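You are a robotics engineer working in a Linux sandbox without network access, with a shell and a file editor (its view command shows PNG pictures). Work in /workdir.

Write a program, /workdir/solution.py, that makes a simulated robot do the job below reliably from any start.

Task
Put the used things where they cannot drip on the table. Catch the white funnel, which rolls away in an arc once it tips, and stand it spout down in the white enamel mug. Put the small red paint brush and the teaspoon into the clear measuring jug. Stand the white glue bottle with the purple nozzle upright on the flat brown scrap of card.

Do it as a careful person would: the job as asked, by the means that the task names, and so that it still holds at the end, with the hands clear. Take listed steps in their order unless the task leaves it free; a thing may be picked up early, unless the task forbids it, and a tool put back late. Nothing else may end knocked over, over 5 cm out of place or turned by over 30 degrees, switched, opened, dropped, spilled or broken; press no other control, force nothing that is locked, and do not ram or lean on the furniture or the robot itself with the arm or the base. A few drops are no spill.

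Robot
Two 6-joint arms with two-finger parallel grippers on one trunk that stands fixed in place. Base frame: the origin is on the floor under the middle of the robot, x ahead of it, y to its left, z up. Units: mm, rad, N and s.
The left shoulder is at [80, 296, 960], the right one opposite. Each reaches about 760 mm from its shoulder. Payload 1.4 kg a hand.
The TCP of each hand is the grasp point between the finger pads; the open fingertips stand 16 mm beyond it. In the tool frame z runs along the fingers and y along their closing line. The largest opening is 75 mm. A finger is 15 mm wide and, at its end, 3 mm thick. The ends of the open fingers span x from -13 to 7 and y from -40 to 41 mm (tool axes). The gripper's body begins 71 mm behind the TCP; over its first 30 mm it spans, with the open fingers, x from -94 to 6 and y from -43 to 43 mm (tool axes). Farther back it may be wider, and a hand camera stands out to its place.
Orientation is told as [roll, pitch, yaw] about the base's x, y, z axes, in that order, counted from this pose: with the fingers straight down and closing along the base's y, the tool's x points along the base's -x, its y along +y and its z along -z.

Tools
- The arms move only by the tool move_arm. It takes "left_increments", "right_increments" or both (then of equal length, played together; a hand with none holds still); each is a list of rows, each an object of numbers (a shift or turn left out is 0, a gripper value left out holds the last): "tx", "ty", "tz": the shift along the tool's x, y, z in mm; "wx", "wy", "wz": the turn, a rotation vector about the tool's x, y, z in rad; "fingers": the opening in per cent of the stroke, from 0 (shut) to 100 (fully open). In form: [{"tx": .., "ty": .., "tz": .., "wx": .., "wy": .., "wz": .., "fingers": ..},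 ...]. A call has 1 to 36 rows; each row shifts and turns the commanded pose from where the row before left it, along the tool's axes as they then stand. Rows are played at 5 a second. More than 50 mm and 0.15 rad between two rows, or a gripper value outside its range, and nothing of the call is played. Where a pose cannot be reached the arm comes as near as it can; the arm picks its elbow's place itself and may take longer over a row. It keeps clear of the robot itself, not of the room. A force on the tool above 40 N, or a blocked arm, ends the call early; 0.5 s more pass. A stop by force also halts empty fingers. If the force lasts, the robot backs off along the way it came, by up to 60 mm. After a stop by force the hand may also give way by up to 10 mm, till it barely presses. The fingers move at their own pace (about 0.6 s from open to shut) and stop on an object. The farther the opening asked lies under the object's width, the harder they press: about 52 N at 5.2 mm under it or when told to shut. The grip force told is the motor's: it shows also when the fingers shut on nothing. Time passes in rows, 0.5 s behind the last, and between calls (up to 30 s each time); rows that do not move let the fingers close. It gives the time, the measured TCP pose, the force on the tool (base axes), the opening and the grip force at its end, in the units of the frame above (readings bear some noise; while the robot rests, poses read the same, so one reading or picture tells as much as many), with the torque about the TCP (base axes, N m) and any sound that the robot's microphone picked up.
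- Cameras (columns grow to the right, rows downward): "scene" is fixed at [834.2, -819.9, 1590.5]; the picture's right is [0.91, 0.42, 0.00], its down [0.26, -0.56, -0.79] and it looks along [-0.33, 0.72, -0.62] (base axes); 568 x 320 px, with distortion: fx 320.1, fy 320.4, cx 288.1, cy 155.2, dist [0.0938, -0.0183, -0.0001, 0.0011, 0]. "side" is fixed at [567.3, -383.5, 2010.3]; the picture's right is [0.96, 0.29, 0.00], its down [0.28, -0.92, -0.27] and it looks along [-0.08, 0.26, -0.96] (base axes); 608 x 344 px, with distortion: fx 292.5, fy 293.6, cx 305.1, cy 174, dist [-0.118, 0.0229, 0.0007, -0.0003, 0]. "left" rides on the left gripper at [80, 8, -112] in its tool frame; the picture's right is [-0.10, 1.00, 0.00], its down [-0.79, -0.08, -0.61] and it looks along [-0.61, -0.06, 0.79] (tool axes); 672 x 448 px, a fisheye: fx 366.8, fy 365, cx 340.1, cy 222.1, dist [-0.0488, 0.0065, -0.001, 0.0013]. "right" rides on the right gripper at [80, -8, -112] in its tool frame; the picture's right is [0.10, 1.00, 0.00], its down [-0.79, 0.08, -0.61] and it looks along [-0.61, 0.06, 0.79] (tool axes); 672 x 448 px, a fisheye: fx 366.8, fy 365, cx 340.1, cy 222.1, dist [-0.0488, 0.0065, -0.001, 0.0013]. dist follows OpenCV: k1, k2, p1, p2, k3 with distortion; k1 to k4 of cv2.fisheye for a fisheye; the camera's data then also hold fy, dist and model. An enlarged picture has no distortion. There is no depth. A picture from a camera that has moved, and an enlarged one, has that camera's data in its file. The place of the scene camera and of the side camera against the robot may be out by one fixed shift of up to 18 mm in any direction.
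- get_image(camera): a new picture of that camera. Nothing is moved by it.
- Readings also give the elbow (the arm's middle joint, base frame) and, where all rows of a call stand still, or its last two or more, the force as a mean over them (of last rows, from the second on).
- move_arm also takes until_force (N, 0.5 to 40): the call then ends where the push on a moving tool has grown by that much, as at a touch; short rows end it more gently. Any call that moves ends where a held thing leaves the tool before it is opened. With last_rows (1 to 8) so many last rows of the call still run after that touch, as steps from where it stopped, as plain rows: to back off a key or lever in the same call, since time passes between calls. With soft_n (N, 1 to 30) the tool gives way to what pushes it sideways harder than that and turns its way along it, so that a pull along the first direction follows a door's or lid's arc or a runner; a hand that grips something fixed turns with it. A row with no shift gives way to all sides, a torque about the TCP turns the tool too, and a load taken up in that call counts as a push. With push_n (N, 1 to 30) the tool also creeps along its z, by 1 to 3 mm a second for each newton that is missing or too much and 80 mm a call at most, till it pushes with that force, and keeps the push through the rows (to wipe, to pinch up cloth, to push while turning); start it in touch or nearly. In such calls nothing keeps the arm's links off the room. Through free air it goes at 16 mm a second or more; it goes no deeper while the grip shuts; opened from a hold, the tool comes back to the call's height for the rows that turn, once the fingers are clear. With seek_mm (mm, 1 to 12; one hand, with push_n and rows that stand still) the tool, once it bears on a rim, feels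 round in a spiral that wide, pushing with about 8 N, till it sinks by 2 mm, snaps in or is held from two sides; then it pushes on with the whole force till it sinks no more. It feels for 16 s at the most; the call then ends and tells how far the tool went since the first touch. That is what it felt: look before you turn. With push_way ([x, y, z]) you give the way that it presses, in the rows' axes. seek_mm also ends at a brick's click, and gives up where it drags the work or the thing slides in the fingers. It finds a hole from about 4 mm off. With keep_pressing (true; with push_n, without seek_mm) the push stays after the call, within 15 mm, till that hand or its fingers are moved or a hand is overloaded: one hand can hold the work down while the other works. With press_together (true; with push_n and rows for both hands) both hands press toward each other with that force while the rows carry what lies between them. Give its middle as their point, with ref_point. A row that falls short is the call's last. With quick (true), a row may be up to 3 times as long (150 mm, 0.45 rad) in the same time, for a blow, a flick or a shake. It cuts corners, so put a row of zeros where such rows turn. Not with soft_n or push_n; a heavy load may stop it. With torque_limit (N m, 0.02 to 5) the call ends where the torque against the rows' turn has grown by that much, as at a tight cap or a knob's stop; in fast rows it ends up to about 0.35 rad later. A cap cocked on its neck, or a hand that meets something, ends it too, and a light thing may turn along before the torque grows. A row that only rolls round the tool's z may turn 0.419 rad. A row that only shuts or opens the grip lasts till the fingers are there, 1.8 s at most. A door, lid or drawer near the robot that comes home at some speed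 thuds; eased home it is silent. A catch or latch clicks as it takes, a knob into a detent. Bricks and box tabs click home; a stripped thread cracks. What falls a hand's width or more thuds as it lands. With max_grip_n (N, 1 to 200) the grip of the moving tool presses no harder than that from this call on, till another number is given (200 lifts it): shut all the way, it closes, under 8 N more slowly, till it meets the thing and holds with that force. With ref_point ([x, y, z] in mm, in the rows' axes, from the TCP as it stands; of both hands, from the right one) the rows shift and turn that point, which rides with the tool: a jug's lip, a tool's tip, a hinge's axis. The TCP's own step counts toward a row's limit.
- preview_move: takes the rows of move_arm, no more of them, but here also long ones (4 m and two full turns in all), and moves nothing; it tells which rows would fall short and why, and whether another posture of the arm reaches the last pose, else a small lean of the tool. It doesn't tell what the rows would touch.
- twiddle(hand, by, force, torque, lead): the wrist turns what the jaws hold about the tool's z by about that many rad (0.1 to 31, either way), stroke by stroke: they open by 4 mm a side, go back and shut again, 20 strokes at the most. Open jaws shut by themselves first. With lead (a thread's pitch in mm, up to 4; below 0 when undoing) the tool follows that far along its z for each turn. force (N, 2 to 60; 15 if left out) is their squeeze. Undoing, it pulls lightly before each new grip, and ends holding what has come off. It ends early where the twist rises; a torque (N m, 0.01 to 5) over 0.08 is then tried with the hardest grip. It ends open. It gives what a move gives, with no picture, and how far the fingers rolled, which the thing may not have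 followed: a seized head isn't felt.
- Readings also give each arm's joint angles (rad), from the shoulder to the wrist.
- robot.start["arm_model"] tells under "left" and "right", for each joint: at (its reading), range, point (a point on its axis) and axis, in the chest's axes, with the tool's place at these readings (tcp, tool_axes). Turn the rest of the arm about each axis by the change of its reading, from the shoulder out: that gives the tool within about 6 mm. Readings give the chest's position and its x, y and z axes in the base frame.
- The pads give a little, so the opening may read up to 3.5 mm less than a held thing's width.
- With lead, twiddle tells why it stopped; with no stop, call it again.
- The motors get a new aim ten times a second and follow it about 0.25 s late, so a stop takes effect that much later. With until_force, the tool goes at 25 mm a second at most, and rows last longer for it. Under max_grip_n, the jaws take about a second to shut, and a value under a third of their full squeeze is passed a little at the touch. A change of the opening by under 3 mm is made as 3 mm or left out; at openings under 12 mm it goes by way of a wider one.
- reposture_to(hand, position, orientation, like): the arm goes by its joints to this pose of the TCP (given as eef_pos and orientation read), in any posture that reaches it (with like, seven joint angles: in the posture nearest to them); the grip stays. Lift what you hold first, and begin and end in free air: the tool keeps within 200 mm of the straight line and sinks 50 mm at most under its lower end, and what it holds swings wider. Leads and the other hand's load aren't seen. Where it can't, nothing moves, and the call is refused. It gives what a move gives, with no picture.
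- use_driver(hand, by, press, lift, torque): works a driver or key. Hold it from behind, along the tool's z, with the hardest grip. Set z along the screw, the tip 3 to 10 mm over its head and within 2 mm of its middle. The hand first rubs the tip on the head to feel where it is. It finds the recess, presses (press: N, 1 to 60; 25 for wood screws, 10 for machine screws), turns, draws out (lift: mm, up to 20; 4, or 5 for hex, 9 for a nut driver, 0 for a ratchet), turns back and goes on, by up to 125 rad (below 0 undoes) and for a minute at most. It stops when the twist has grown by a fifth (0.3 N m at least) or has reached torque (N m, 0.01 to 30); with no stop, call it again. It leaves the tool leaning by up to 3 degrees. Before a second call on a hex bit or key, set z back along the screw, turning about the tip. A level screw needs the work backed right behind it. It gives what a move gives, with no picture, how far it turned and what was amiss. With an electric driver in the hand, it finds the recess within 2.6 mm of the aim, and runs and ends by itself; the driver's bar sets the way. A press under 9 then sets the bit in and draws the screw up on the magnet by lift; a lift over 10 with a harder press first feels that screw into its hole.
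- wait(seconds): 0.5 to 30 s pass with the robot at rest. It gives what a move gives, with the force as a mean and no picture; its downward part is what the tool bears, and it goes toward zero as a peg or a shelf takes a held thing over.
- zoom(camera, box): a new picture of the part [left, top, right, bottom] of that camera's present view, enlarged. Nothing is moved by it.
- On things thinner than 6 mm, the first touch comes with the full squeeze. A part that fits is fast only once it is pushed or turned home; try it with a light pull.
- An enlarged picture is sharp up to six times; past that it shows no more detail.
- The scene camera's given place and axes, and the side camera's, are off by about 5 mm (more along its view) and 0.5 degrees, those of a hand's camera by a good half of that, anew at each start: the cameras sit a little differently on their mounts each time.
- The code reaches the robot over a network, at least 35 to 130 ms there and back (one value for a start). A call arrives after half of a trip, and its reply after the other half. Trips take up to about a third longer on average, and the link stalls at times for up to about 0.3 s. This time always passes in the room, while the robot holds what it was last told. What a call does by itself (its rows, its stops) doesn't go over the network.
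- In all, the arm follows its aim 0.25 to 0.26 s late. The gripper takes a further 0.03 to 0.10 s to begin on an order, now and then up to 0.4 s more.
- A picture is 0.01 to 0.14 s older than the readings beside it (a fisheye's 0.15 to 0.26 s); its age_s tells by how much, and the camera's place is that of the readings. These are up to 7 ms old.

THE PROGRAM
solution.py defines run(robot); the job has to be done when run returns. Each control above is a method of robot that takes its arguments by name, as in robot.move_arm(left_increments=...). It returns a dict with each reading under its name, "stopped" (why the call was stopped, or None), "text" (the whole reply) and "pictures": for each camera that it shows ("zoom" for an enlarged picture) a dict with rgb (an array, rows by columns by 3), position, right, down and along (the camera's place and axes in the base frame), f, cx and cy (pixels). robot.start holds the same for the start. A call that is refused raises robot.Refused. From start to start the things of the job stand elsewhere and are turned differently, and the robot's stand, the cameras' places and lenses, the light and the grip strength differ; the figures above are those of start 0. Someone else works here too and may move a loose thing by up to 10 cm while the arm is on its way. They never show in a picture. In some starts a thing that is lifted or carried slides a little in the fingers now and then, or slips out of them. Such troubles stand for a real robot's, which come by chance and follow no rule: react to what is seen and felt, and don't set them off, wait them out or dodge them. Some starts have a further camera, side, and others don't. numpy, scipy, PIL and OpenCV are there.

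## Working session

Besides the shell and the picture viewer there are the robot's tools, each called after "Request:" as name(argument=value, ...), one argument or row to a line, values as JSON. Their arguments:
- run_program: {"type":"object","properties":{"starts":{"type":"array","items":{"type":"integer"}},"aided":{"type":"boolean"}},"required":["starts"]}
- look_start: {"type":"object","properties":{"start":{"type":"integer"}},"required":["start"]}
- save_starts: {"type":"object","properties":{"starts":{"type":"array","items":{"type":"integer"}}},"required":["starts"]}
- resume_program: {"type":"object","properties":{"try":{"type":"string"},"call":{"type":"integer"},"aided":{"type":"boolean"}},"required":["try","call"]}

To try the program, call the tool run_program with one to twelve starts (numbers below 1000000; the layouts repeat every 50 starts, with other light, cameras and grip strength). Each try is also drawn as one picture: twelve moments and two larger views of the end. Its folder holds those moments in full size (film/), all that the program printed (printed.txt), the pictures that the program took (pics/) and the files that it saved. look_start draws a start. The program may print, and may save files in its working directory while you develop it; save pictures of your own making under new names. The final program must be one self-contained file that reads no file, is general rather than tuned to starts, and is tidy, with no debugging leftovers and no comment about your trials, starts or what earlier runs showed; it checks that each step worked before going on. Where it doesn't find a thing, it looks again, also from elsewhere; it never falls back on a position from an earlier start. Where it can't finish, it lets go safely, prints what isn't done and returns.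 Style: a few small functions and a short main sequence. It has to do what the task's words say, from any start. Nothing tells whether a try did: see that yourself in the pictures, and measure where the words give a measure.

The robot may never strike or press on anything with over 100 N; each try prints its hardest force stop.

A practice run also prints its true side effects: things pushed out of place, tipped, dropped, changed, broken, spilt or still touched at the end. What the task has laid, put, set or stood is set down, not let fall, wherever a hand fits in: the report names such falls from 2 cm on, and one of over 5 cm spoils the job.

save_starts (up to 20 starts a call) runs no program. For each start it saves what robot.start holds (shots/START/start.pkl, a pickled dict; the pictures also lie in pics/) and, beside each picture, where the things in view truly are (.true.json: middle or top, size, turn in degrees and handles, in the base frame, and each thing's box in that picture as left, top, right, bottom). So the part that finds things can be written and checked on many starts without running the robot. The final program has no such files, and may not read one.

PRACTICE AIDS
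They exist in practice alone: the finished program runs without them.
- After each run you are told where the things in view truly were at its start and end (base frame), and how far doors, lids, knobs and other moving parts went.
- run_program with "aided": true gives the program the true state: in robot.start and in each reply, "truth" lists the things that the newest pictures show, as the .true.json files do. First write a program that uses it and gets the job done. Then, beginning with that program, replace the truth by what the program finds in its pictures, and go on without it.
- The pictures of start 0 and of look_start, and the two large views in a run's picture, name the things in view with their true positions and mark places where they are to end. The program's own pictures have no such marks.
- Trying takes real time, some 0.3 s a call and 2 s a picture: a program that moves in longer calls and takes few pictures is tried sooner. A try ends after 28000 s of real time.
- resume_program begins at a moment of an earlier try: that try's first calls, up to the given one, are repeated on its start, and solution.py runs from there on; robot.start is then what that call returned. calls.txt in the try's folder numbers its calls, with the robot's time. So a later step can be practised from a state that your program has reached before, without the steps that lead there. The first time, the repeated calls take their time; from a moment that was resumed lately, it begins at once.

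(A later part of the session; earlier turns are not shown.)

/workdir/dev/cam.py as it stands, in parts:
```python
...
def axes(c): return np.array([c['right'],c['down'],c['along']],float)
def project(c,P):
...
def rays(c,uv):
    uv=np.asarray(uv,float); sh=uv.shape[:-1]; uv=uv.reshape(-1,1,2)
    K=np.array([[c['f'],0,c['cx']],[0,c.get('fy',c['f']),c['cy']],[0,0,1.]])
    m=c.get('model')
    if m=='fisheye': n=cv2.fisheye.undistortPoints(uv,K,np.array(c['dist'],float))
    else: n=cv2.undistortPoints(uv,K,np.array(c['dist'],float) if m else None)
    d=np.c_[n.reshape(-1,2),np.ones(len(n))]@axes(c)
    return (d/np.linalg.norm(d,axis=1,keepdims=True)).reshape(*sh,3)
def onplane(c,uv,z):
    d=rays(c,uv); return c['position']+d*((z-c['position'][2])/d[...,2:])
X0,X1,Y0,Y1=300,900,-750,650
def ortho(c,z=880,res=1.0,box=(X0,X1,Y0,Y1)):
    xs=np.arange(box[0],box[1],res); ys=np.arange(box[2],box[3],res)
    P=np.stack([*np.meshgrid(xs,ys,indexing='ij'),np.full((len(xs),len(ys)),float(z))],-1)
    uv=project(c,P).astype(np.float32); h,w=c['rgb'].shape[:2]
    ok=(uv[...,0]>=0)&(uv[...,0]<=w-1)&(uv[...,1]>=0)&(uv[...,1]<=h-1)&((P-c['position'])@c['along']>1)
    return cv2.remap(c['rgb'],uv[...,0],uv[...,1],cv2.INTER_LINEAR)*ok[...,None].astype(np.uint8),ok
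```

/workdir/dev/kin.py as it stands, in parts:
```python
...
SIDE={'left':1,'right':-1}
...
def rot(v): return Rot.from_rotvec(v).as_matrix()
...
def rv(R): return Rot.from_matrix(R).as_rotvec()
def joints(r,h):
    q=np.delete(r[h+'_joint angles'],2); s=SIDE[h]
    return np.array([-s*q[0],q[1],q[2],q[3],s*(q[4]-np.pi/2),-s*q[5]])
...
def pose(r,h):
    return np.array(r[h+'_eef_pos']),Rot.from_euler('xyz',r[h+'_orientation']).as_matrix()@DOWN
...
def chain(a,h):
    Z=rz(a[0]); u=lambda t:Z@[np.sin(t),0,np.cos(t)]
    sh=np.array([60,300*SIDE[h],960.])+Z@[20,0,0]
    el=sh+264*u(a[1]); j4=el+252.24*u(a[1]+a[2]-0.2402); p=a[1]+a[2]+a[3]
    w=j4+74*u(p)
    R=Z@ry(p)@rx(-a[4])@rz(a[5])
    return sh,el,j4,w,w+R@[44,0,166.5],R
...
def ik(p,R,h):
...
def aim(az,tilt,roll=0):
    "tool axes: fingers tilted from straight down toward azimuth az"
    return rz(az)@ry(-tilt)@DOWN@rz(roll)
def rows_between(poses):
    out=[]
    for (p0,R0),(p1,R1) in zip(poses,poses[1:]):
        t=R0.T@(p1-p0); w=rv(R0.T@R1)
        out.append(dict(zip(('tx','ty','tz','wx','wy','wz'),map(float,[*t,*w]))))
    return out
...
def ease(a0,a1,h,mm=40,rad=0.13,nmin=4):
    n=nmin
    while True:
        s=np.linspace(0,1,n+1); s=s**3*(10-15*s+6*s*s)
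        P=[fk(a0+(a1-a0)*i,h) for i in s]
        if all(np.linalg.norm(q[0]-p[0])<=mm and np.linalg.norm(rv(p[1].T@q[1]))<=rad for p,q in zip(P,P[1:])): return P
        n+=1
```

```bash
cd /workdir; ls runs/008_start0; cat > /tmp/t.py <<'E'
import sys; sys.path.insert(0,'/workdir/dev')
from kin import *
from cam import *
import pickle
L=pickle.load(open('/workdir/runs/008_start0/log.pkl','rb'))
ims=[cv2.resize(s[2]['rgb'],(600,400)) for s in L['shots'][:9]]
cv2.imwrite('/tmp/a.png',np.vstack([np.hstack(ims[i:i+3]) for i in range(0,9,3)])[...,::-1])
o=[]
for n in L['mos']:
    M=None
    print(n,len(L['mos'][n]),L['mos'][n][0]['f'])
    for c in L['mos'][n]:
        im,ok=ortho(c)
        if M is None: M=im
        M[ok]=im[ok]
    o.append(M)
cv2.imwrite('/tmp/b.png',np.vstack(o)[...,::-1])
E
python3 /tmp/t.py
```

```text
calls.txt
film
film.png
log.pkl
pics
printed.txt
solution.py
scene 7 1122.1
side 7 972.6
```

View /tmp/a.png

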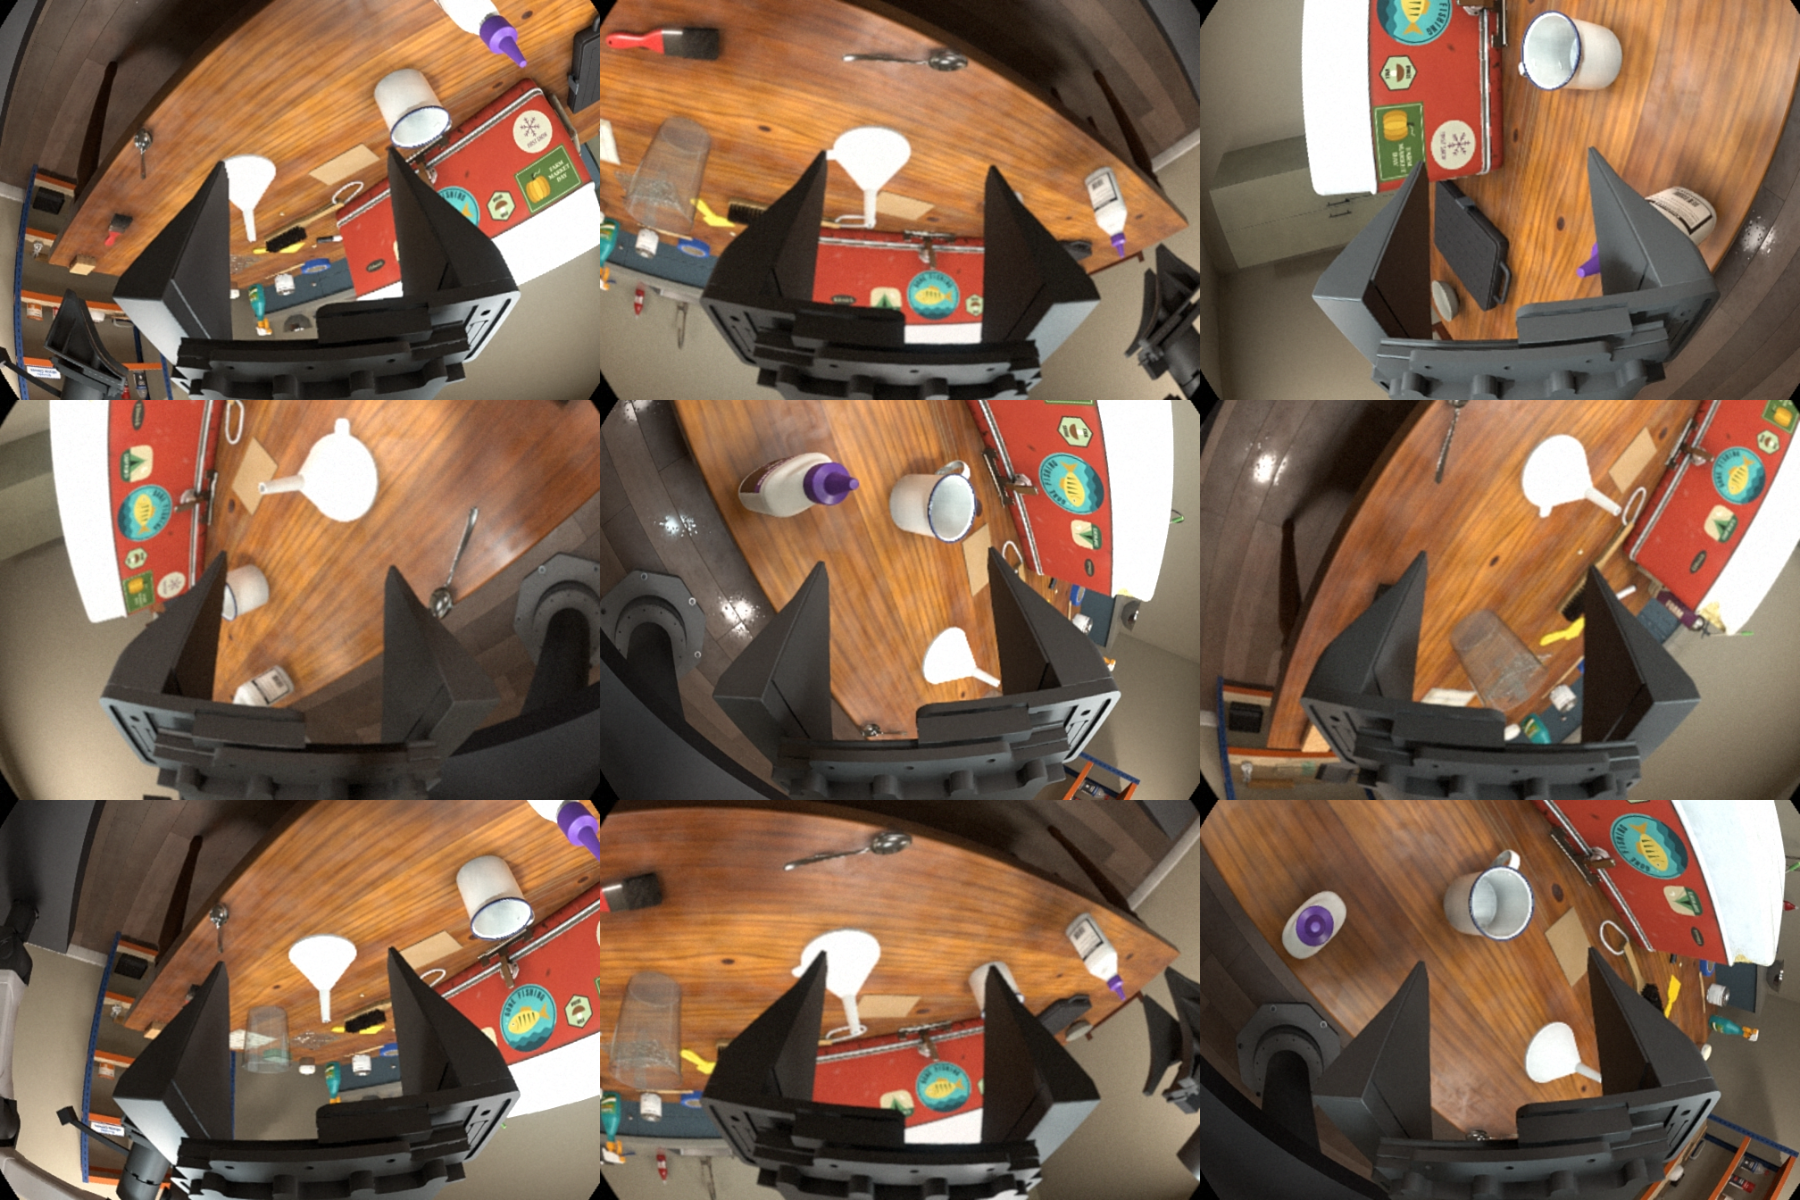

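View /tmp/b.png

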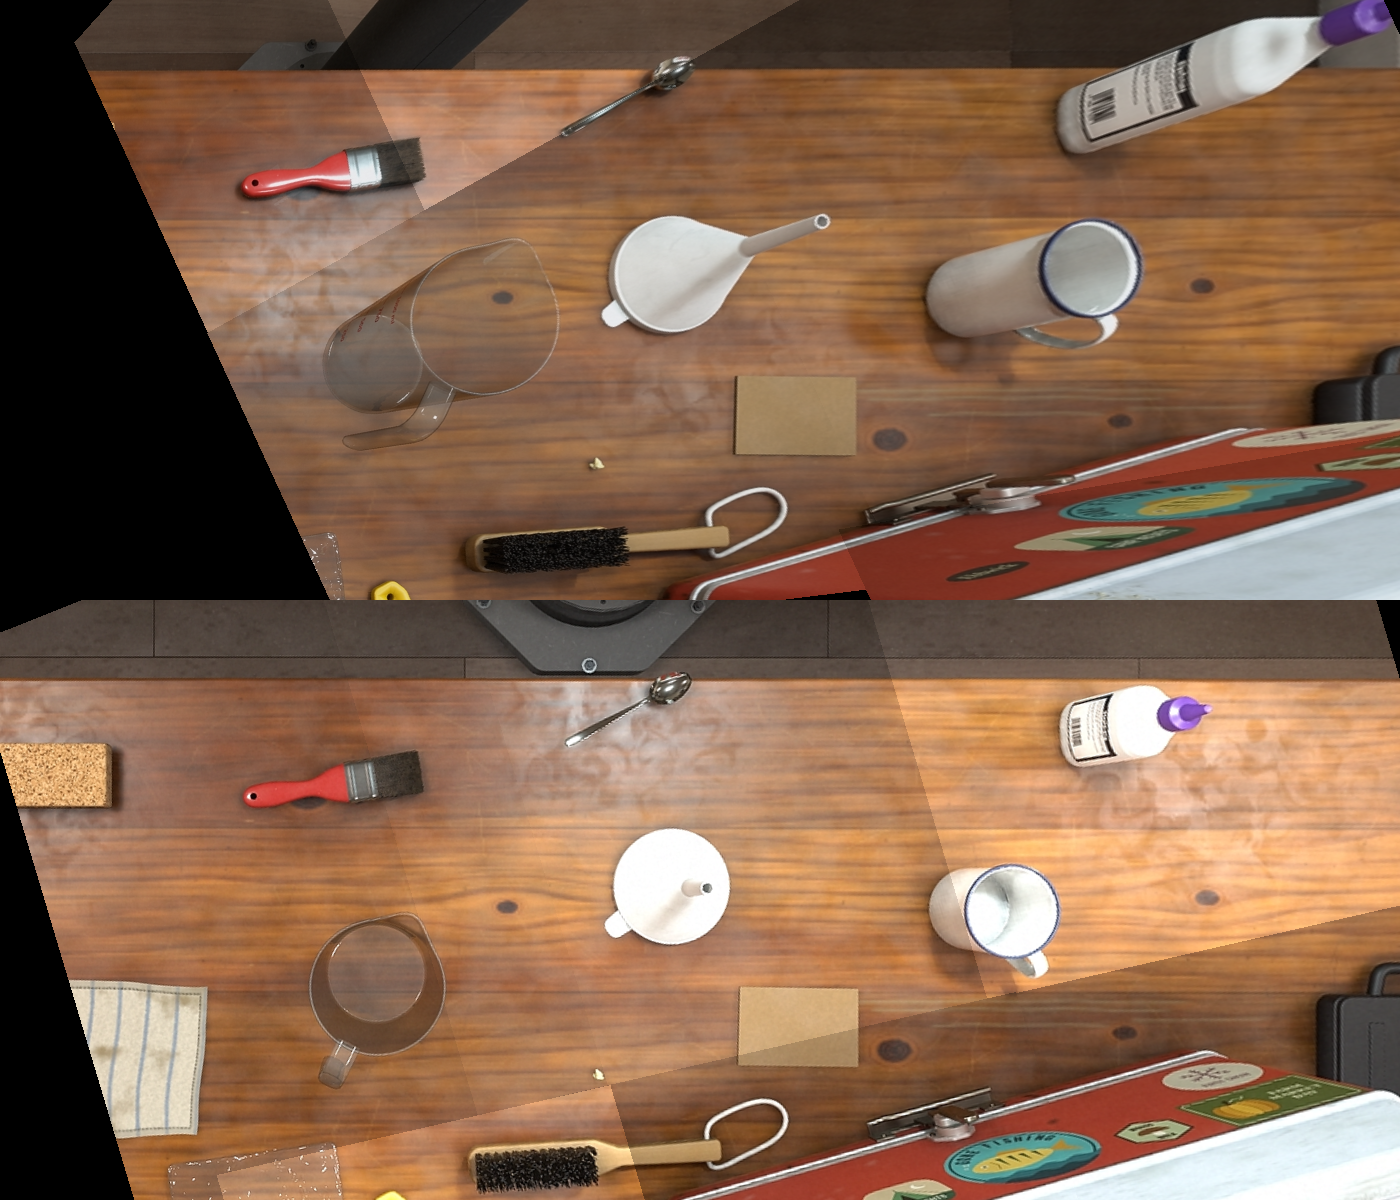

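```bash
cd /workdir; cat > dev/reg.py <<'E'
import sys; sys.path.insert(0,'/workdir/dev')
from kin import *
from cam import *
from scipy.optimize import least_squares
LIN=(np.arange(256)/255.)**2.2
def wood(rgb):
    f=rgb.astype(np.float32); r,g,b=f[...,0],f[...,1],f[...,2]
    return (r>45)&(r<252)&(r-b>0.17*r)&(g>0.42*r)&(g<0.88*r)&(g>b*1.06)
def grain(im,ok,scales=((5,20),(1.5,7))):
    m=cv2.erode((wood(im)&ok).astype(np.uint8),np.ones((5,5),np.uint8)).astype(np.float32)
    lin=LIN[im].astype(np.float32); v=np.log(np.maximum(lin[...,0]-lin[...,2],0.004))
    G=lambda a,s:cv2.GaussianBlur(a*m,(0,0),s)/(cv2.GaussianBlur(m,(0,0),s)+1e-4)
    out=[]
    for a,b in scales:
        d=G(v,a)-G(v,b); d=d/np.sqrt(G(d*d,25)+1e-4)
        out.append(np.clip(d,-3,3)*m)
    return np.dstack(out),m
def build_map(tiles):
    S=0;W=0
    for c in tiles:
        im,ok=ortho(c); g,m=grain(im,ok); S=S+g; W=W+m
    return S/np.maximum(W,1)[...,None], W>0
def moved(c,x,pivot):
    D=rot(x[:3]); n=dict(c); n['position']=pivot+D@(c['position']-pivot)+x[3:6]
    for k in('right','down','along'): n[k]=D@c[k]
    return n
def samples(c,n=4000,seed=0):
    im,ok=ortho(c); g,m=grain(im,ok)
    ij=np.argwhere(m>0); P=np.c_[ij[:,0]+X0,ij[:,1]+Y0,np.full(len(ij),880.)]
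    d=P-c['position']; dist=np.linalg.norm(d,axis=1); w=-d[:,2]/dist**3
    keep=(-d[:,2]/dist>0.42); w=np.minimum(w,np.median(w[keep])*3)*keep
    i=np.random.default_rng(seed).choice(len(ij),n,p=w/w.sum())
    return P[i],g[ij[i,0],ij[i,1]]
def look(M,P): 
    return cv2.remap(M,(P[...,1]-Y0).astype(np.float32),(P[...,0]-X0).astype(np.float32),cv2.INTER_LINEAR)
def hit(c,P,X,pivot):
    X=np.atleast_2d(X); D=Rot.from_rotvec(X[:,:3]).as_matrix()
    o=pivot+D@(c['position']-pivot)+X[:,3:6]; d=(P-c['position'])@D.transpose(0,2,1)
    return o[:,None]+d*((880-o[:,2])[:,None]/d[...,2])[...,None]
def score(M,c,P,g,X,pivot,ch):
    v=look(np.ascontiguousarray(M[...,ch]),hit(c,P,X,pivot)); return (v*g[:,ch]).sum(1)/np.sqrt((g[:,ch]**2).sum()*((v*v).sum(1)+0.2*len(P)))*1.1
def register(M,c,pivot,sd=np.r_[[0.06]*3,[8]*3]):
    rng=np.random.default_rng(0)
    P,g=samples(c,1200)
    X=rng.normal(size=(4000,6))*sd
    s=score(M,c,P,g,X,pivot,0); best=X[np.argsort(-s)[:8]]
    res=[]
    for x in best:
        x=polish(M,c,P,g,x,pivot,0); x=polish(M,c,P,g,x,pivot,1); res.append((score(M,c,P,g,x,pivot,1)[0],x))
    res.sort(key=lambda t:-t[0]); c=moved(c,res[0][1],pivot)
    P,g=samples(c,5000); x=polish(M,c,P,g,np.zeros(6),pivot,1)
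    return moved(c,x,pivot),score(M,c,P,g,x,pivot,1)[0],[round(float(r[0]),2) for r in res]
def polish(M,c,P,g,x,pivot,ch):
    Mc=np.ascontiguousarray(M[...,ch]); st=np.r_[[0.002]*3,[0.6]*3]*(2 if ch==0 else 1); x=x.copy()
    for it in range(12):
        v=look(Mc,hit(c,P,np.vstack([x,x+np.diag(st),x-np.diag(st)]),pivot))
        J=((v[1:7]-v[7:])/2).T; e=g[:,ch]-v[0]; w=(v[0]!=0)/(1+e*e)
        dx=np.linalg.solve((J.T*w)@J+0.3*np.eye(6),(J.T*w)@e); x+=dx*st*1.5
        if abs(dx).max()<0.03: break
    return x
E
cat > /tmp/t.py <<'E'
import sys; sys.path.insert(0,'/workdir/dev')
from reg import *
import pickle,time
np.set_printoptions(precision=1,suppress=True,linewidth=200)
for st in (0,10,14):
    L=pickle.load(open(f'/workdir/runs/008_start{st}/log.pkl','rb'))
    M,ok=build_map(L['mos']['side']); out=[]; t=time.time()
    for h,r,c in L['shots']:
        p,R=pose(r,h)
        try: c2,s,al=register(M,c,p)
        except Exception as e: print(e); continue
        D=axes(c2).T@np.linalg.inv(axes(c).T); dp=c2['position']+D@(p-c['position'])-p
        out.append((h,r,c,c2,s))
        if st==0: print(h[0],'%.2f'%s,al[:4],'rot',np.degrees(rv(D)),'tool',np.degrees(R.T@rv(D)),'dp',dp,'q',np.degrees(joints(r,h)).round())
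    print(st,time.time()-t,sorted(round(float(o[-1]),2) for o in out))
    pickle.dump(out,open(f'/tmp/reg{st}.pkl','wb'))
    if st==0:
        im,ok=ortho(out[1][3]); g,m=grain(im,ok)
        cv2.imwrite('/tmp/a.png',np.vstack([np.hstack([M[...,0],M[...,1]]),np.hstack([g[...,0],g[...,1]])])[::1,::1]*45+128)
E
python3 /tmp/t.py
```

```text
l 0.73 [0.69, 0.69, 0.69, 0.69] rot [-1.1 -1.7  2. ] tool [-1.  -1.7 -2.1] dp [-5.9  0.8  2.3] q [-27.  -1.  75.  80.   5.  11.]
r 0.64 [0.71, 0.71, 0.71, 0.71] rot [ 2.9  3.3 -2.3] tool [-2.7  1.6  3.8] dp [-7.3  3.  -1.2] q [23.  1. 73. 82.  1. -4.]
l 0.69 [0.7, 0.7, 0.7, 0.7] rot [-1.2 -0.4  1.2] tool [ 0.6 -0.2 -1.6] dp [-5.3  9.7 11.3] q [   2.  -17.  116.   26.   -7. -101.]
r 0.75 [0.73, 0.73, 0.73, 0.73] rot [ 3.2  3.4 -0. ] tool [-1.6 -3.   3.2] dp [ -5.    1.3 -12.4] q [ 24. -10.  99.  43.  -2. -97.]
l 0.67 [0.63, 0.63, 0.63, 0.63] rot [-1.3 -1.6  1.7] tool [-1.5  0.4 -2.2] dp [-10.4   4.6   5.3] q [-13. -15. 101.  53.   9.  93.]
r 0.56 [0.63, 0.63, 0.63, 0.63] rot [ 3.7  2.5 -1.1] tool [-0.   3.2  3.4] dp [-6.5  1.1 -2.5] q [12. -9. 85. 71.  6. 64.]
l 0.74 [0.76, 0.76, 0.76, 0.76] rot [-0.5 -1.4  2.2] tool [-1.6 -1.4 -1.6] dp [-5.4  1.   2.8] q [-22.  -0.  75.  81. -13.  21.]
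r 0.65 [0.73, 0.73, 0.73, 0.72] rot [ 2.9  3.3 -2.3] tool [-2.5  1.5  4. ] dp [-6.5  1.8 -1.7] q [20.  6. 69. 81. 13.  4.]
l 0.69 [0.69, 0.69, 0.69, 0.69] rot [-1.4 -1.5  1.3] tool [-1.5  0.3 -1.9] dp [-10.5   3.9   3.9] q [-15.   6.  72.  65.   9. 103.]
r 0.69 [0.69, 0.69, 0.69, 0.69] rot [ 5.2  0.3 -0.9] tool [2.4 2.5 4. ] dp [-2.5  7.3 -2.2] q [-26.   5.  82.  55.  13. 104.]
l 0.65 [0.69, 0.69, 0.68, 0.68] rot [-1.4 -1.6  1.2] tool [-1.6  0.1 -1.8] dp [-10.    4.1   3.3] q [-8. 17. 65. 56.  7. 96.]
r 0.72 [0.72, 0.72, 0.72, 0.72] rot [ 3.9  2.7 -0.7] tool [-1.6 -3.2  3.2] dp [ -4.6   3.1 -10.4] q [ 15.  -1.  80.  61.  -8. -98.]
l 0.77 [0.76, 0.76, 0.76, 0.76] rot [-0.5 -1.4  2. ] tool [-1.1 -1.8 -1.4] dp [-4.2  3.9  1.9] q [-19.   3.  72.  82. -15.   9.]
r 0.63 [0.6, 0.59, 0.59, 0.59] rot [ 3.   3.  -2.1] tool [-3.1  1.1  3.3] dp [-6.9  2.1 -5.2] q [ 28.  -0.  75.  81.  -8. -11.]
l 0.83 [0.82, 0.82, 0.82, 0.82] rot [-1.1 -0.9  1.2] tool [ 1.2  0.1 -1.5] dp [-6.9  9.5  6.6] q [  -3.   -0.   99.   30.   -7. -109.]
r 0.60 [0.65, 0.65, 0.65, 0.65] rot [ 3.8  2.9 -0.8] tool [2.3 2.3 3.6] dp [-5.4  4.7 -0.4] q [  7. -16.  94.  60.   7.  98.]
l 0.78 [0.78, 0.78, 0.78, 0.78] rot [-1.3 -0.9  1.5] tool [ 1.3  0.1 -1.8] dp [-5.5 10.5  7.7] q [ -17.  -14.   94.   56.    1. -109.]
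r 0.72 [0.68, 0.68, 0.68, 0.68] rot [4.3 2.3 0.8] tool [-1.  -3.6  3.3] dp [ -1.1   5.2 -11.2] q [   5.  -27.  111.   37.   -3. -109.]
l 0.73 [0.69, 0.69, 0.69, 0.69] rot [-0.9 -1.6  2.2] tool [-1.1 -1.6 -2.1] dp [-5.3  0.8  3.5] q [-24.  -3.  77.  81.   2.  11.]
r 0.61 [0.62, 0.62, 0.62, 0.62] rot [ 5.3 -0.8 -1.6] tool [-3.7  1.7  3.8] dp [ 0.2  8.3 -3.1] q [-30.   3.  72.  82.  12.   8.]
l 0.74 [0.73, 0.73, 0.73, 0.73] rot [-2.1 -1.1  1.2] tool [-1.7  0.1 -2. ] dp [-11.8   4.9   3.1] q [-36. -28. 103.  57.  14.  87.]
r 0.69 [0.69, 0.68, 0.68, 0.68] rot [ 2.9  3.7 -0.3] tool [-2.7 -2.3  3. ] dp [-4.3  3.3 -9.1] q [ 27. -10.  90.  54.  -7. -81.]
l 0.77 [0.76, 0.76, 0.76, 0.75] rot [-1.8 -1.3  1.3] tool [-1.7  0.7 -1.7] dp [-12.7   3.    2. ] q [-36. -34. 114.  48.  11.  96.]
r 0.66 [0.68, 0.68, 0.68, 0.68] rot [ 4.   2.8 -0.9] tool [-1.3 -3.6  3.2] dp [-3.7  5.6 -9. ] q [  10.   32.   38.   74.   -4. -108.]
l 0.71 [0.69, 0.69, 0.69, 0.69] rot [-1.3 -1.7  1.5] tool [-0.8 -1.8 -1.7] dp [-6.7  1.4  1.3] q [-34.   2.  73.  81.   9.   9.]
r 0.63 [0.65, 0.65, 0.65, 0.65] rot [ 2.9  3.  -1.9] tool [-3.   1.   3.3] dp [-6.6  0.6 -6.3] q [ 28.   0.  75.  80.  -4. -11.]
l 0.73 [0.75, 0.75, 0.75, 0.75] rot [-1.8 -1.2  1. ] tool [-1.6  0.6 -1.6] dp [-12.6   4.3   3.8] q [-22. -28. 112.  39.   4. 107.]
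r 0.70 [0.71, 0.71, 0.71, 0.7] rot [ 3.9  2.8 -1.4] tool [-1.9 -3.3  3.2] dp [-4.8  6.3 -7.2] q [ 10.  28.  41.  81.  -3. -95.]
l 0.64 [0.66, 0.66, 0.65, 0.65] rot [-0.7 -0.8  1.5] tool [ 1.  -0.  -1.6] dp [-5.3 10.6 10.1] q [   2.  -14.   87.   73.   -8. -101.]
r 0.64 [0.64, 0.64, 0.64, 0.64] rot [ 4.4  2.3 -0.8] tool [-2.3 -3.   3.2] dp [-4.4  6.1 -9.4] q [  6.  11.  63.  70.  -4. -84.]
l 0.74 [0.76, 0.76, 0.75, 0.75] rot [-0.7 -1.6  2.1] tool [-1.2 -1.8 -1.6] dp [-5.   3.3  1.3] q [-21.   4.  70.  81. -10.  12.]
r 0.59 [0.64, 0.64, 0.64, 0.64] rot [ 4.9 -0.3 -1.7] tool [-4.   0.9  3.2] dp [-1.5  8.5 -4.8] q [-16.   1.  74.  81.  -9. -10.]
l 0.73 [0.72, 0.72, 0.72, 0.72] rot [-0.8 -1.   1.6] tool [ 1.4 -0.6 -1.3] dp [-5.3  8.6  5.6] q [-13. -19.  94.  62.  -9. -90.]
r 0.71 [0.68, 0.68, 0.68, 0.68] rot [1.9 4.  0.6] tool [-2.  -2.8  2.7] dp [ -4.    2.7 -13.5] q [ 40. -32. 112.  45.  -7. -93.]
l 0.69 [0.67, 0.67, 0.67, 0.67] rot [-0.8 -1.4  1.6] tool [ 1.3 -1.1 -1.5] dp [-4.1  9.   4.6] q [-11.   1.  70.  78.  -4. -64.]
r 0.64 [0.61, 0.61, 0.61, 0.61] rot [ 3.5  2.6 -0.8] tool [1.6 2.6 3.2] dp [-6.9  2.2 -5.4] q [14. -6. 88. 60.  4. 93.]
0 29.4713351726532 [0.56, 0.59, 0.6, 0.61, 0.63, 0.63, 0.64, 0.64, 0.64, 0.64, 0.65, 0.65, 0.66, 0.67, 0.69, 0.69, 0.69, 0.69, 0.69, 0.7, 0.71, 0.71, 0.72, 0.72, 0.73, 0.73, 0.73, 0.73, 0.74, 0.74, 0.74, 0.75, 0.77, 0.77, 0.78, 0.83]
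10 28.810680627822876 [0.48, 0.51, 0.58, 0.59, 0.6, 0.62, 0.63, 0.65, 0.65, 0.66, 0.67, 0.69, 0.69, 0.69, 0.69, 0.71, 0.72, 0.72, 0.72, 0.72, 0.73, 0.73, 0.73, 0.74, 0.74, 0.74, 0.74, 0.74, 0.75, 0.75, 0.75, 0.75, 0.75, 0.76, 0.77, 0.8]
14 29.149866342544556 [0.42, 0.46, 0.48, 0.54, 0.55, 0.56, 0.56, 0.57, 0.57, 0.57, 0.58, 0.59, 0.59, 0.6, 0.6, 0.6, 0.61, 0.61, 0.62, 0.62, 0.63, 0.64, 0.64, 0.64, 0.65, 0.65, 0.66, 0.66, 0.67, 0.67, 0.68, 0.69, 0.69, 0.69, 0.7, 0.73][ WARN:0@31.589] global loadsave.cpp:1063 imwrite_ Unsupported depth image for selected encoder is fallbacked to CV_8U.
```

```bash
cd /workdir; cat > /tmp/t.py <<'E'
import sys; sys.path.insert(0,'/workdir/dev')
from reg import *
import pickle,time
np.set_printoptions(precision=2,suppress=True,linewidth=200)
def gravity(a,h):
    sh,el,j4,w,p,R=chain(a,h); com=w+R[:,2]*70; u=np.array([np.cos(a[0]),np.sin(a[0]),0])
    t4=(com-j4)@u*1.0+(w-j4)@u*.35
    t3=t4+(j4-el)@u*(1.35+.8); t2=t3+(el-sh)@u*(2.8+.7)
    return np.array([t2,t3,t4])/1000*9.81
for st in (0,10,14):
    L=pickle.load(open(f'/workdir/runs/008_start{st}/log.pkl','rb'))
    out=pickle.load(open(f'/tmp/reg{st}.pkl','rb'))
    side=L['mos']['side'][0]
    for mode in ('off','off+sag'):
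        def res(x,show=False):
            E=[]
            for h,r,c,c2,s in out:
                k=0 if h=='left' else 15; a=joints(r,h); p0,R0=fk(a,h)
                a=a+x[k:k+6]
                if 'sag' in mode: a[1:4]+=x[k+12:k+15]*gravity(a,h)
                p,R=fk(a,h); pr,Rr=pose(r,h)
                p=p+(pr-p0); R=R@R0.T@Rr
                cp=Rr.T@(c['position']-pr)+x[k+9:k+12]; cR=rot(x[k+6:k+9])@Rr.T@axes(c).T
                # compare table points seen through the side camera
                uv=np.array([[340,60],[200,120],[480,120],[340,200]]); d=rays(c2,uv); d=d[d[:,2]<-.4]
                Pm=c2['position']+d*((880-c2['position'][2])/d[:,2:])
                S=moved(side,x[30:36],side['position'])
                def tomap(P):
                    v=(P-side['position'])@axes(side).T@axes(S); return S['position']+v*((880-S['position'][2])/v[:,2:])
                # local similarity of the map at the foot point
                f=c2['position']*[1,1,0]+[0,0,880]; Q=tomap(np.array([f,f+[100,0,0],f+[0,100,0]]))
                A=np.array([Q[1]-Q[0],Q[2]-Q[0]])[:,:2].T/100; sc=np.sqrt(np.linalg.det(A)); yaw=np.arctan2(A[1,0]-A[0,1],A[0,0]+A[1,1])
                tp=Q[0]+[0,0,(c2['position'][2]-880)*sc]; tR=rz(yaw)@axes(c2).T
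                mp=p+R@cp; mR=R@cR
                e=np.r_[(tp+tR@cR.T@(-cp))-p, np.degrees(rv(tR@mR.T))*4]
                E.append(e)
            E=np.array(E)
            if show: return E
            pri=np.r_[[.05]*6,[.005]*3,[3]*3,[.01]*3]
            return np.r_[E.ravel()/1.5,x[:15]/pri,x[15:30]/pri,x[30:33]/.009,x[33:36]/12]
        x=least_squares(res,np.zeros(36),x_scale=np.r_[[.01]*9,[3]*3,[.001]*3,[.01]*9,[3]*3,[.001]*3,[.01]*3,[3]*3],loss='soft_l1').x
        E=res(x,True)
        print(st,mode,'rms',E.std(0)[:3],E.std(0)[3:]/4)
        for k in(0,15): print('    off',np.degrees(x[k:k+6]),'camrot',np.degrees(x[k+6:k+9]),'campos',x[k+9:k+12],'sag',np.degrees(x[k+12:k+15]))
        print('    side',np.degrees(x[30:33]),x[33:])
E
python3 /tmp/t.py
```

```text
0 off rms [0.79 1.37 1.92] [0.23 0.25 0.2 ]
    off [-0.77 -0.52  0.7  -1.7   0.04 -1.3 ] camrot [-0.36 -0.15  0.02] campos [-2.94 -1.81  1.1 ] sag [ 0.  0. -0.]
    off [-2.02 -0.72  1.63  0.91  3.22  2.75] camrot [-0.13 -0.19  0.05] campos [-0.78 -1.9  -0.06] sag [-0.  0.  0.]
    side [-0.36 -0.23 -1.37] [-10.42  -5.    -1.03]
0 off+sag rms [0.74 1.3  1.75] [0.23 0.24 0.2 ]
    off [-0.7  -1.19  2.72 -2.05  0.07 -1.35] camrot [-0.35 -0.16  0.02] campos [-3.21 -1.94  1.39] sag [ 0.05 -0.3   0.53]
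    off [-1.87 -0.96  2.15  0.76  3.23  2.76] camrot [-0.1  -0.17  0.05] campos [-0.95 -1.85  0.82] sag [ 0.02 -0.1   0.38]
    side [-0.32 -0.16 -1.24] [-9.33 -4.54 -1.74]
10 off rms [0.48 1.04 1.49] [0.31 0.24 0.23]
    off [ 1.76 -0.38  1.04  1.63  0.13  2.2 ] camrot [-0.14  0.11 -0.03] campos [ 1.46  3.97 -0.29] sag [-0. -0.  0.]
    off [ 1.78  0.17 -0.4  -2.25  0.49 -0.23] camrot [-0.25 -0.37 -0.04] campos [-2.42  2.65  1.35] sag [ 0.  0. -0.]
    side [0.48 0.08 2.2 ] [18.    3.52 -3.05]
10 off+sag rms [0.48 1.07 1.47] [0.31 0.21 0.23]
    off [ 1.7  -0.53  1.2   1.54  0.11  2.22] camrot [-0.15  0.13 -0.03] campos [1.38 3.95 0.1 ] sag [ 0.01 -0.03  0.2 ]
    off [ 1.79 -0.38 -0.43 -2.31  0.45 -0.17] camrot [-0.2  -0.33 -0.04] campos [-2.8   2.72  2.56] sag [0.04 0.02 0.24]
    side [0.51 0.22 2.13] [20.18  2.77 -4.02]
14 off rms [0.97 1.78 1.87] [0.41 0.31 0.27]
    off [ 0.01  0.12 -0.55  2.47  0.03 -0.36] camrot [-0.01  0.04 -0.03] campos [ 4.08  2.13 -2.47] sag [-0. -0. -0.]
    off [ 0.14 -0.07  0.38  1.77 -0.46 -1.43] camrot [-0.26  0.12 -0.02] campos [-0.69  0.34  0.9 ] sag [ 0. -0. -0.]
    side [0.09 0.72 0.04] [-2.05 -0.44 -2.21]
14 off+sag rms [0.88 1.74 1.85] [0.41 0.3  0.27]
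    off [ 0.17 -0.83 -0.49  2.44 -0.02 -0.37] camrot [-0.05  0.13 -0.03] campos [ 3.63  2.04 -1.22] sag [0.07 0.03 0.33]
    off [ 0.32  0.01  0.07  1.89 -0.46 -1.45] camrot [-0.25  0.11 -0.02] campos [-0.62  0.33  0.79] sag [-0.    0.04 -0.11]
    side [0.04 0.91 0.24] [ 1.37  0.93 -0.93]
```

```bash
cd /workdir; cat > /tmp/t.py <<'E'
import sys; sys.path.insert(0,'/workdir/dev')
from reg import *
import json,glob
def load(f):
    c=json.load(open(f.replace('.png','.json'))); c={k:(np.array(v) if isinstance(v,list) else v) for k,v in c.items()}
    c['rgb']=cv2.imread(f)[...,::-1].copy(); return c
D='/workdir/runs/005_start0/pics/'
def ring(x,y,r,z): 
    t=np.linspace(0,2*np.pi,90); return np.c_[x+r*np.cos(t),y+r*np.sin(t),np.full(90,880.+z)]
def draw(c,curves,K=2):
    im=cv2.resize(c['rgb'],None,fx=K,fy=K,interpolation=cv2.INTER_CUBIC)
    im=(255*(im/255.)**0.75).astype(np.uint8)
    for C in curves:
        uv=(project(c,C)+.5)*K-.5
        for p in uv[::1]: cv2.circle(im,tuple(np.round(p*16).astype(int)),12,(0,255,0),-1,cv2.LINE_AA,4)
    return im
F=[(57.5,0),(57.5,6),(9,72),(6.2,125)]
MUG=[(39,0),(41,4),(43,78)]
JUG=[(47,0),(60,145)]
BOT=[(15,128),(15,146),(7,147),(2.5,175)]
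ims=[]
for n,prof,anchor,zr in [('008',F,(296.5*568/600,31*319/340),125),('009',MUG,(287*568/600,108*319/340),78),('011',JUG,(286*568/600,97*319/340),145),('013',BOT,(310*568/600,27*319/340),175)]:
    c=load(D+n+'_zoom.png'); x,y,_=onplane(c,np.array(anchor),880+zr); print(x,y)
    ims.append(draw(c,[ring(x,y,*p) for p in prof])[:,250:950])
cv2.imwrite('/tmp/a.png',np.vstack([np.hstack(ims[:2]),np.hstack(ims[2:])])[...,::-1])
E
python3 /tmp/t.py
```

```text
576.4891581611625 -86.09207315191827
598.2862454641681 213.1810595036951
664.8981138068623 -380.8391226078847
423.1581959406997 322.4729749528768
```

View /tmp/a.png

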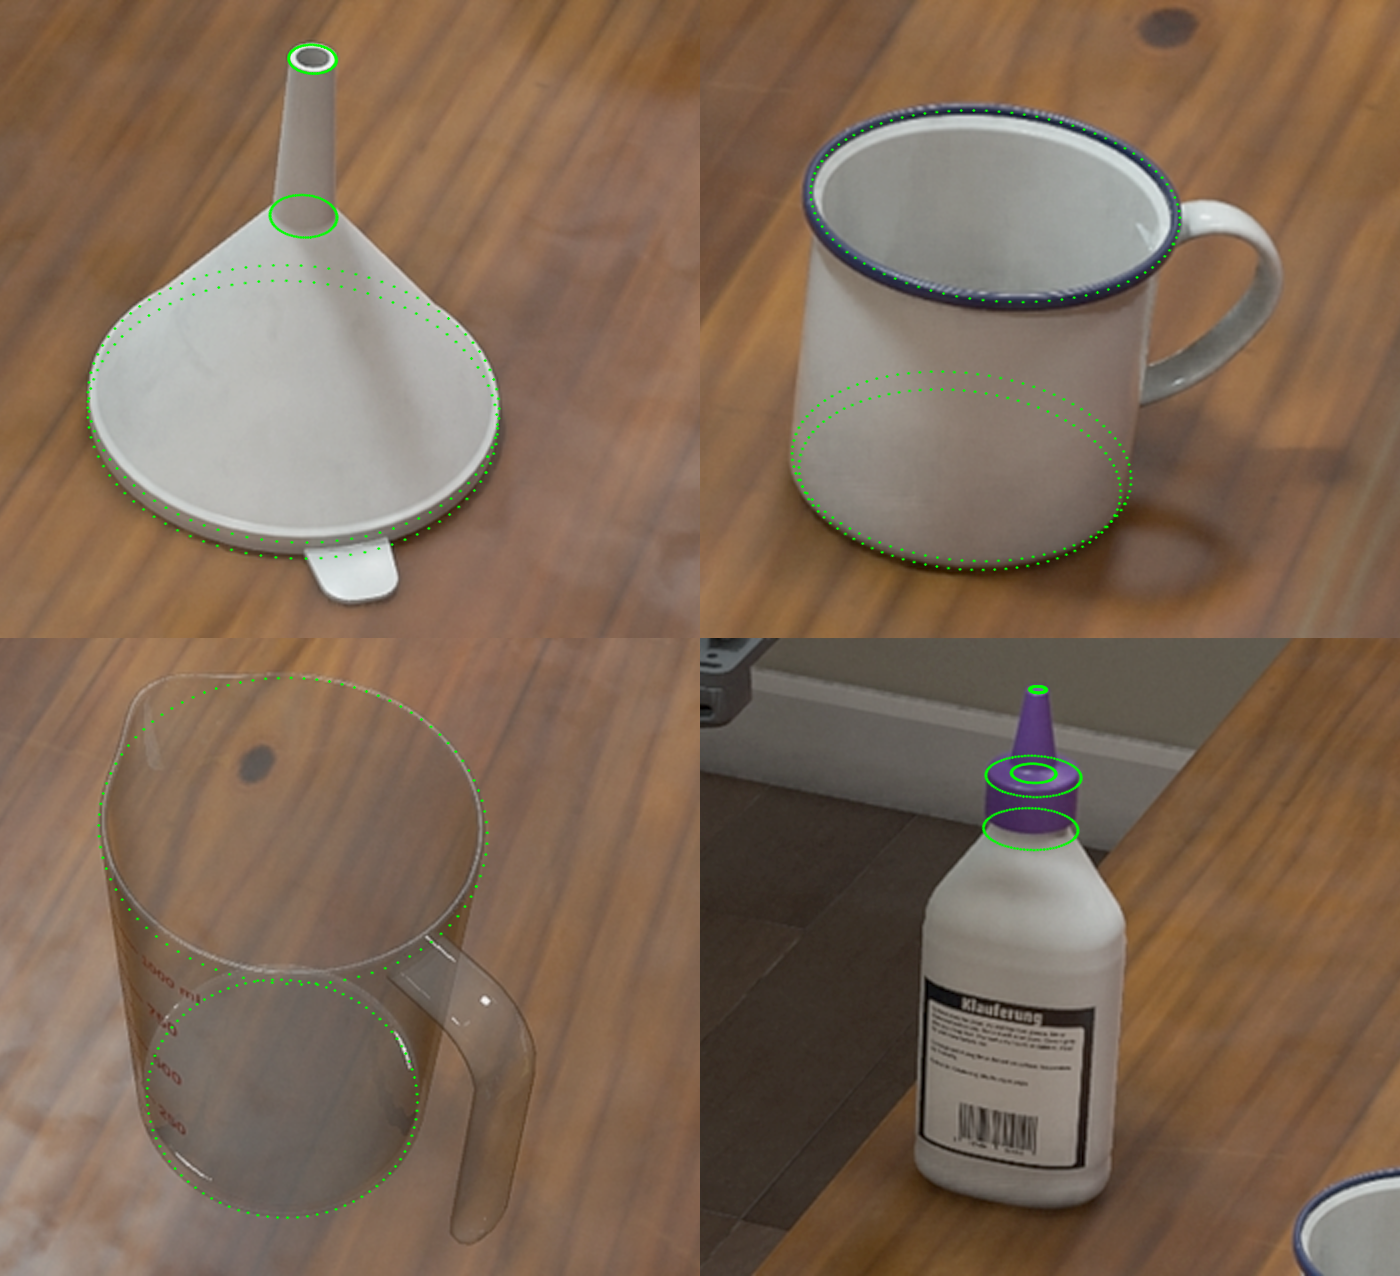

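```bash
cd /workdir; cat > solution.py <<'E'
import sys; sys.path.insert(0,'/workdir/dev')
from kin import *
from cam import *
import pickle
def run(robot):
    r=robot.start; log=[]
    A={h:joints(r,h) for h in SIDE}
    def go(h,T):
        R=rows_between(ease(A[h],T,h))
        for i in range(0,len(R),36): r=robot.move_arm(**{h+'_increments':R[i:i+36]})
        A[h]=T; return r
    h='right'
    go(h,ik(np.array([290,300*SIDE[h],1110.]),aim(0,0.5),h))
    c=r['pictures']['side']
    for roll,f in ((0,100),(np.pi/2,100),(0,0),(-np.pi/2,0)):
        go(h,ik(np.array([620,-200,1250.]),aim(0.2,np.pi/2,roll),h))
        r=robot.move_arm(right_increments=[dict(fingers=f)])
        p,R=pose(r,h); uv=project(c,p+R@[-20,0,-110])
        z=robot.zoom(camera='side',box=[uv[0]-135,uv[1]-76,uv[0]+135,uv[1]+76])['pictures']['zoom']
        log.append((r,z,robot.get_image(camera='right')['pictures']['right']))
    log.append(robot.zoom(camera='right',box=[200,60,480,250])['pictures']['zoom'])
    pickle.dump(log,open('log.pkl','wb'))
E
```

```text
(no output)
```

Request:
run_program(
  starts=[14],
  aided=true,
)

```text
start 14: the program ran to its end; ended at 27 s after 18 calls; force stops 0; side effects: none; picture: runs/009_start14/film.png
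truly, at the start (base frame, mm): funnel middle [593.0, -55.0, 942.0], turned -4.0 degrees; enamel mug middle [638.0, 316.0, 920.0], turned 71.0 degrees; paint brush middle [439.0, -358.0, 887.0], turned -99.0 degrees; measuring jug middle [671.0, -320.0, 952.0], turned 143.0 degrees; teaspoon middle [431.0, -66.0, 887.0], turned -171.0 degrees; glue bottle middle [502.0, 238.0, 967.0], turned -177.0 degrees; scrap card middle [729.0, 40.0, 881.0], turned -90.0 degrees; sanding block middle [480.0, -700.0, 895.0], turned -90.0 degrees
truly, at the end (base frame, mm): funnel middle [593.0, -55.0, 942.0], turned -4.0 degrees; enamel mug middle [638.0, 316.0, 920.0], turned 71.0 degrees; paint brush middle [439.0, -358.0, 887.0], turned -99.0 degrees; measuring jug middle [671.0, -320.0, 952.0], turned 143.0 degrees; teaspoon middle [431.0, -66.0, 887.0], turned -171.0 degrees; glue bottle middle [502.0, 238.0, 967.0], turned -177.0 degrees; scrap card middle [729.0, 40.0, 881.0], turned -90.0 degrees; crumb of old foam middle [775.0, -160.0, 883.0], turned 30.0 degrees; bench brush middle [858.0, -165.0, 903.0], turned -86.0 degrees; hanging loop middle [834.0, -13.0, 883.0]
```

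```bash
cd /workdir; cat > /tmp/t.py <<'E'
import sys; sys.path.insert(0,'/workdir/dev')
from reg import *
import pickle,glob
L=pickle.load(open(sorted(glob.glob('/workdir/runs/*_start14/log.pkl'))[-1],'rb'))
ims=[]
for k,(r,z,hc) in enumerate(L[:4]):
    p,R=fk(joints(r,'right')+np.radians([0.14,-0.07,0.38,1.77,-0.46,-1.43]),'right')
    z=moved(z,np.r_[np.radians([0.09,0.72,0.04]),-2,-.4,-2.2],z['position'])
    U,Z=np.meshgrid(np.arange(-130,130,.5),np.arange(-330,50,.5),indexing='ij')
    P=p+np.stack([U*0-(30 if k%2==0 else 0),U,Z] if k%2==0 else [U,U*0,Z],-1)@R.T
    uv=project(z,P).astype(np.float32); im=cv2.remap(z['rgb'],uv[...,0],uv[...,1],cv2.INTER_CUBIC)
    im=(255*(im/255.)**0.55).astype(np.uint8)
    for u in range(-100,101,50): cv2.line(im,(0,(u+130)*2),(760,(u+130)*2),(0,255,0),1); cv2.putText(im,str(u),(2,(u+130)*2-2),0,.5,(255,255,0))
    for u in range(-300,1,50): cv2.line(im,((u+330)*2,0),((u+330)*2,520),(0,255,0),1); cv2.putText(im,str(u),((u+330)*2,12),0,.5,(255,255,0))
    ims.append(im)
cv2.imwrite('/tmp/a.png',np.vstack([np.hstack(ims[:2]),np.hstack(ims[2:])])[...,::-1])
print({k:(v if k!='rgb' else v.shape) for k,v in L[4].items()})
cv2.imwrite('/tmp/b.png',np.hstack([L[1][2]['rgb'],L[3][2]['rgb']])[...,::-1])
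E
python3 /tmp/t.py
```

```text
{'position': array([ 531. , -300.6, 1252.5]), 'right': array([ 0.01  , -0.0948, -0.9955]), 'down': array([-0.7577,  0.649 , -0.0695]), 'along': array([ 0.6525,  0.7549, -0.0654]), 'f': 761.2, 'cx': 336.2, 'cy': 500.4, 'age_s': 0.16, 'rgb': (672, 672, 3)}
```

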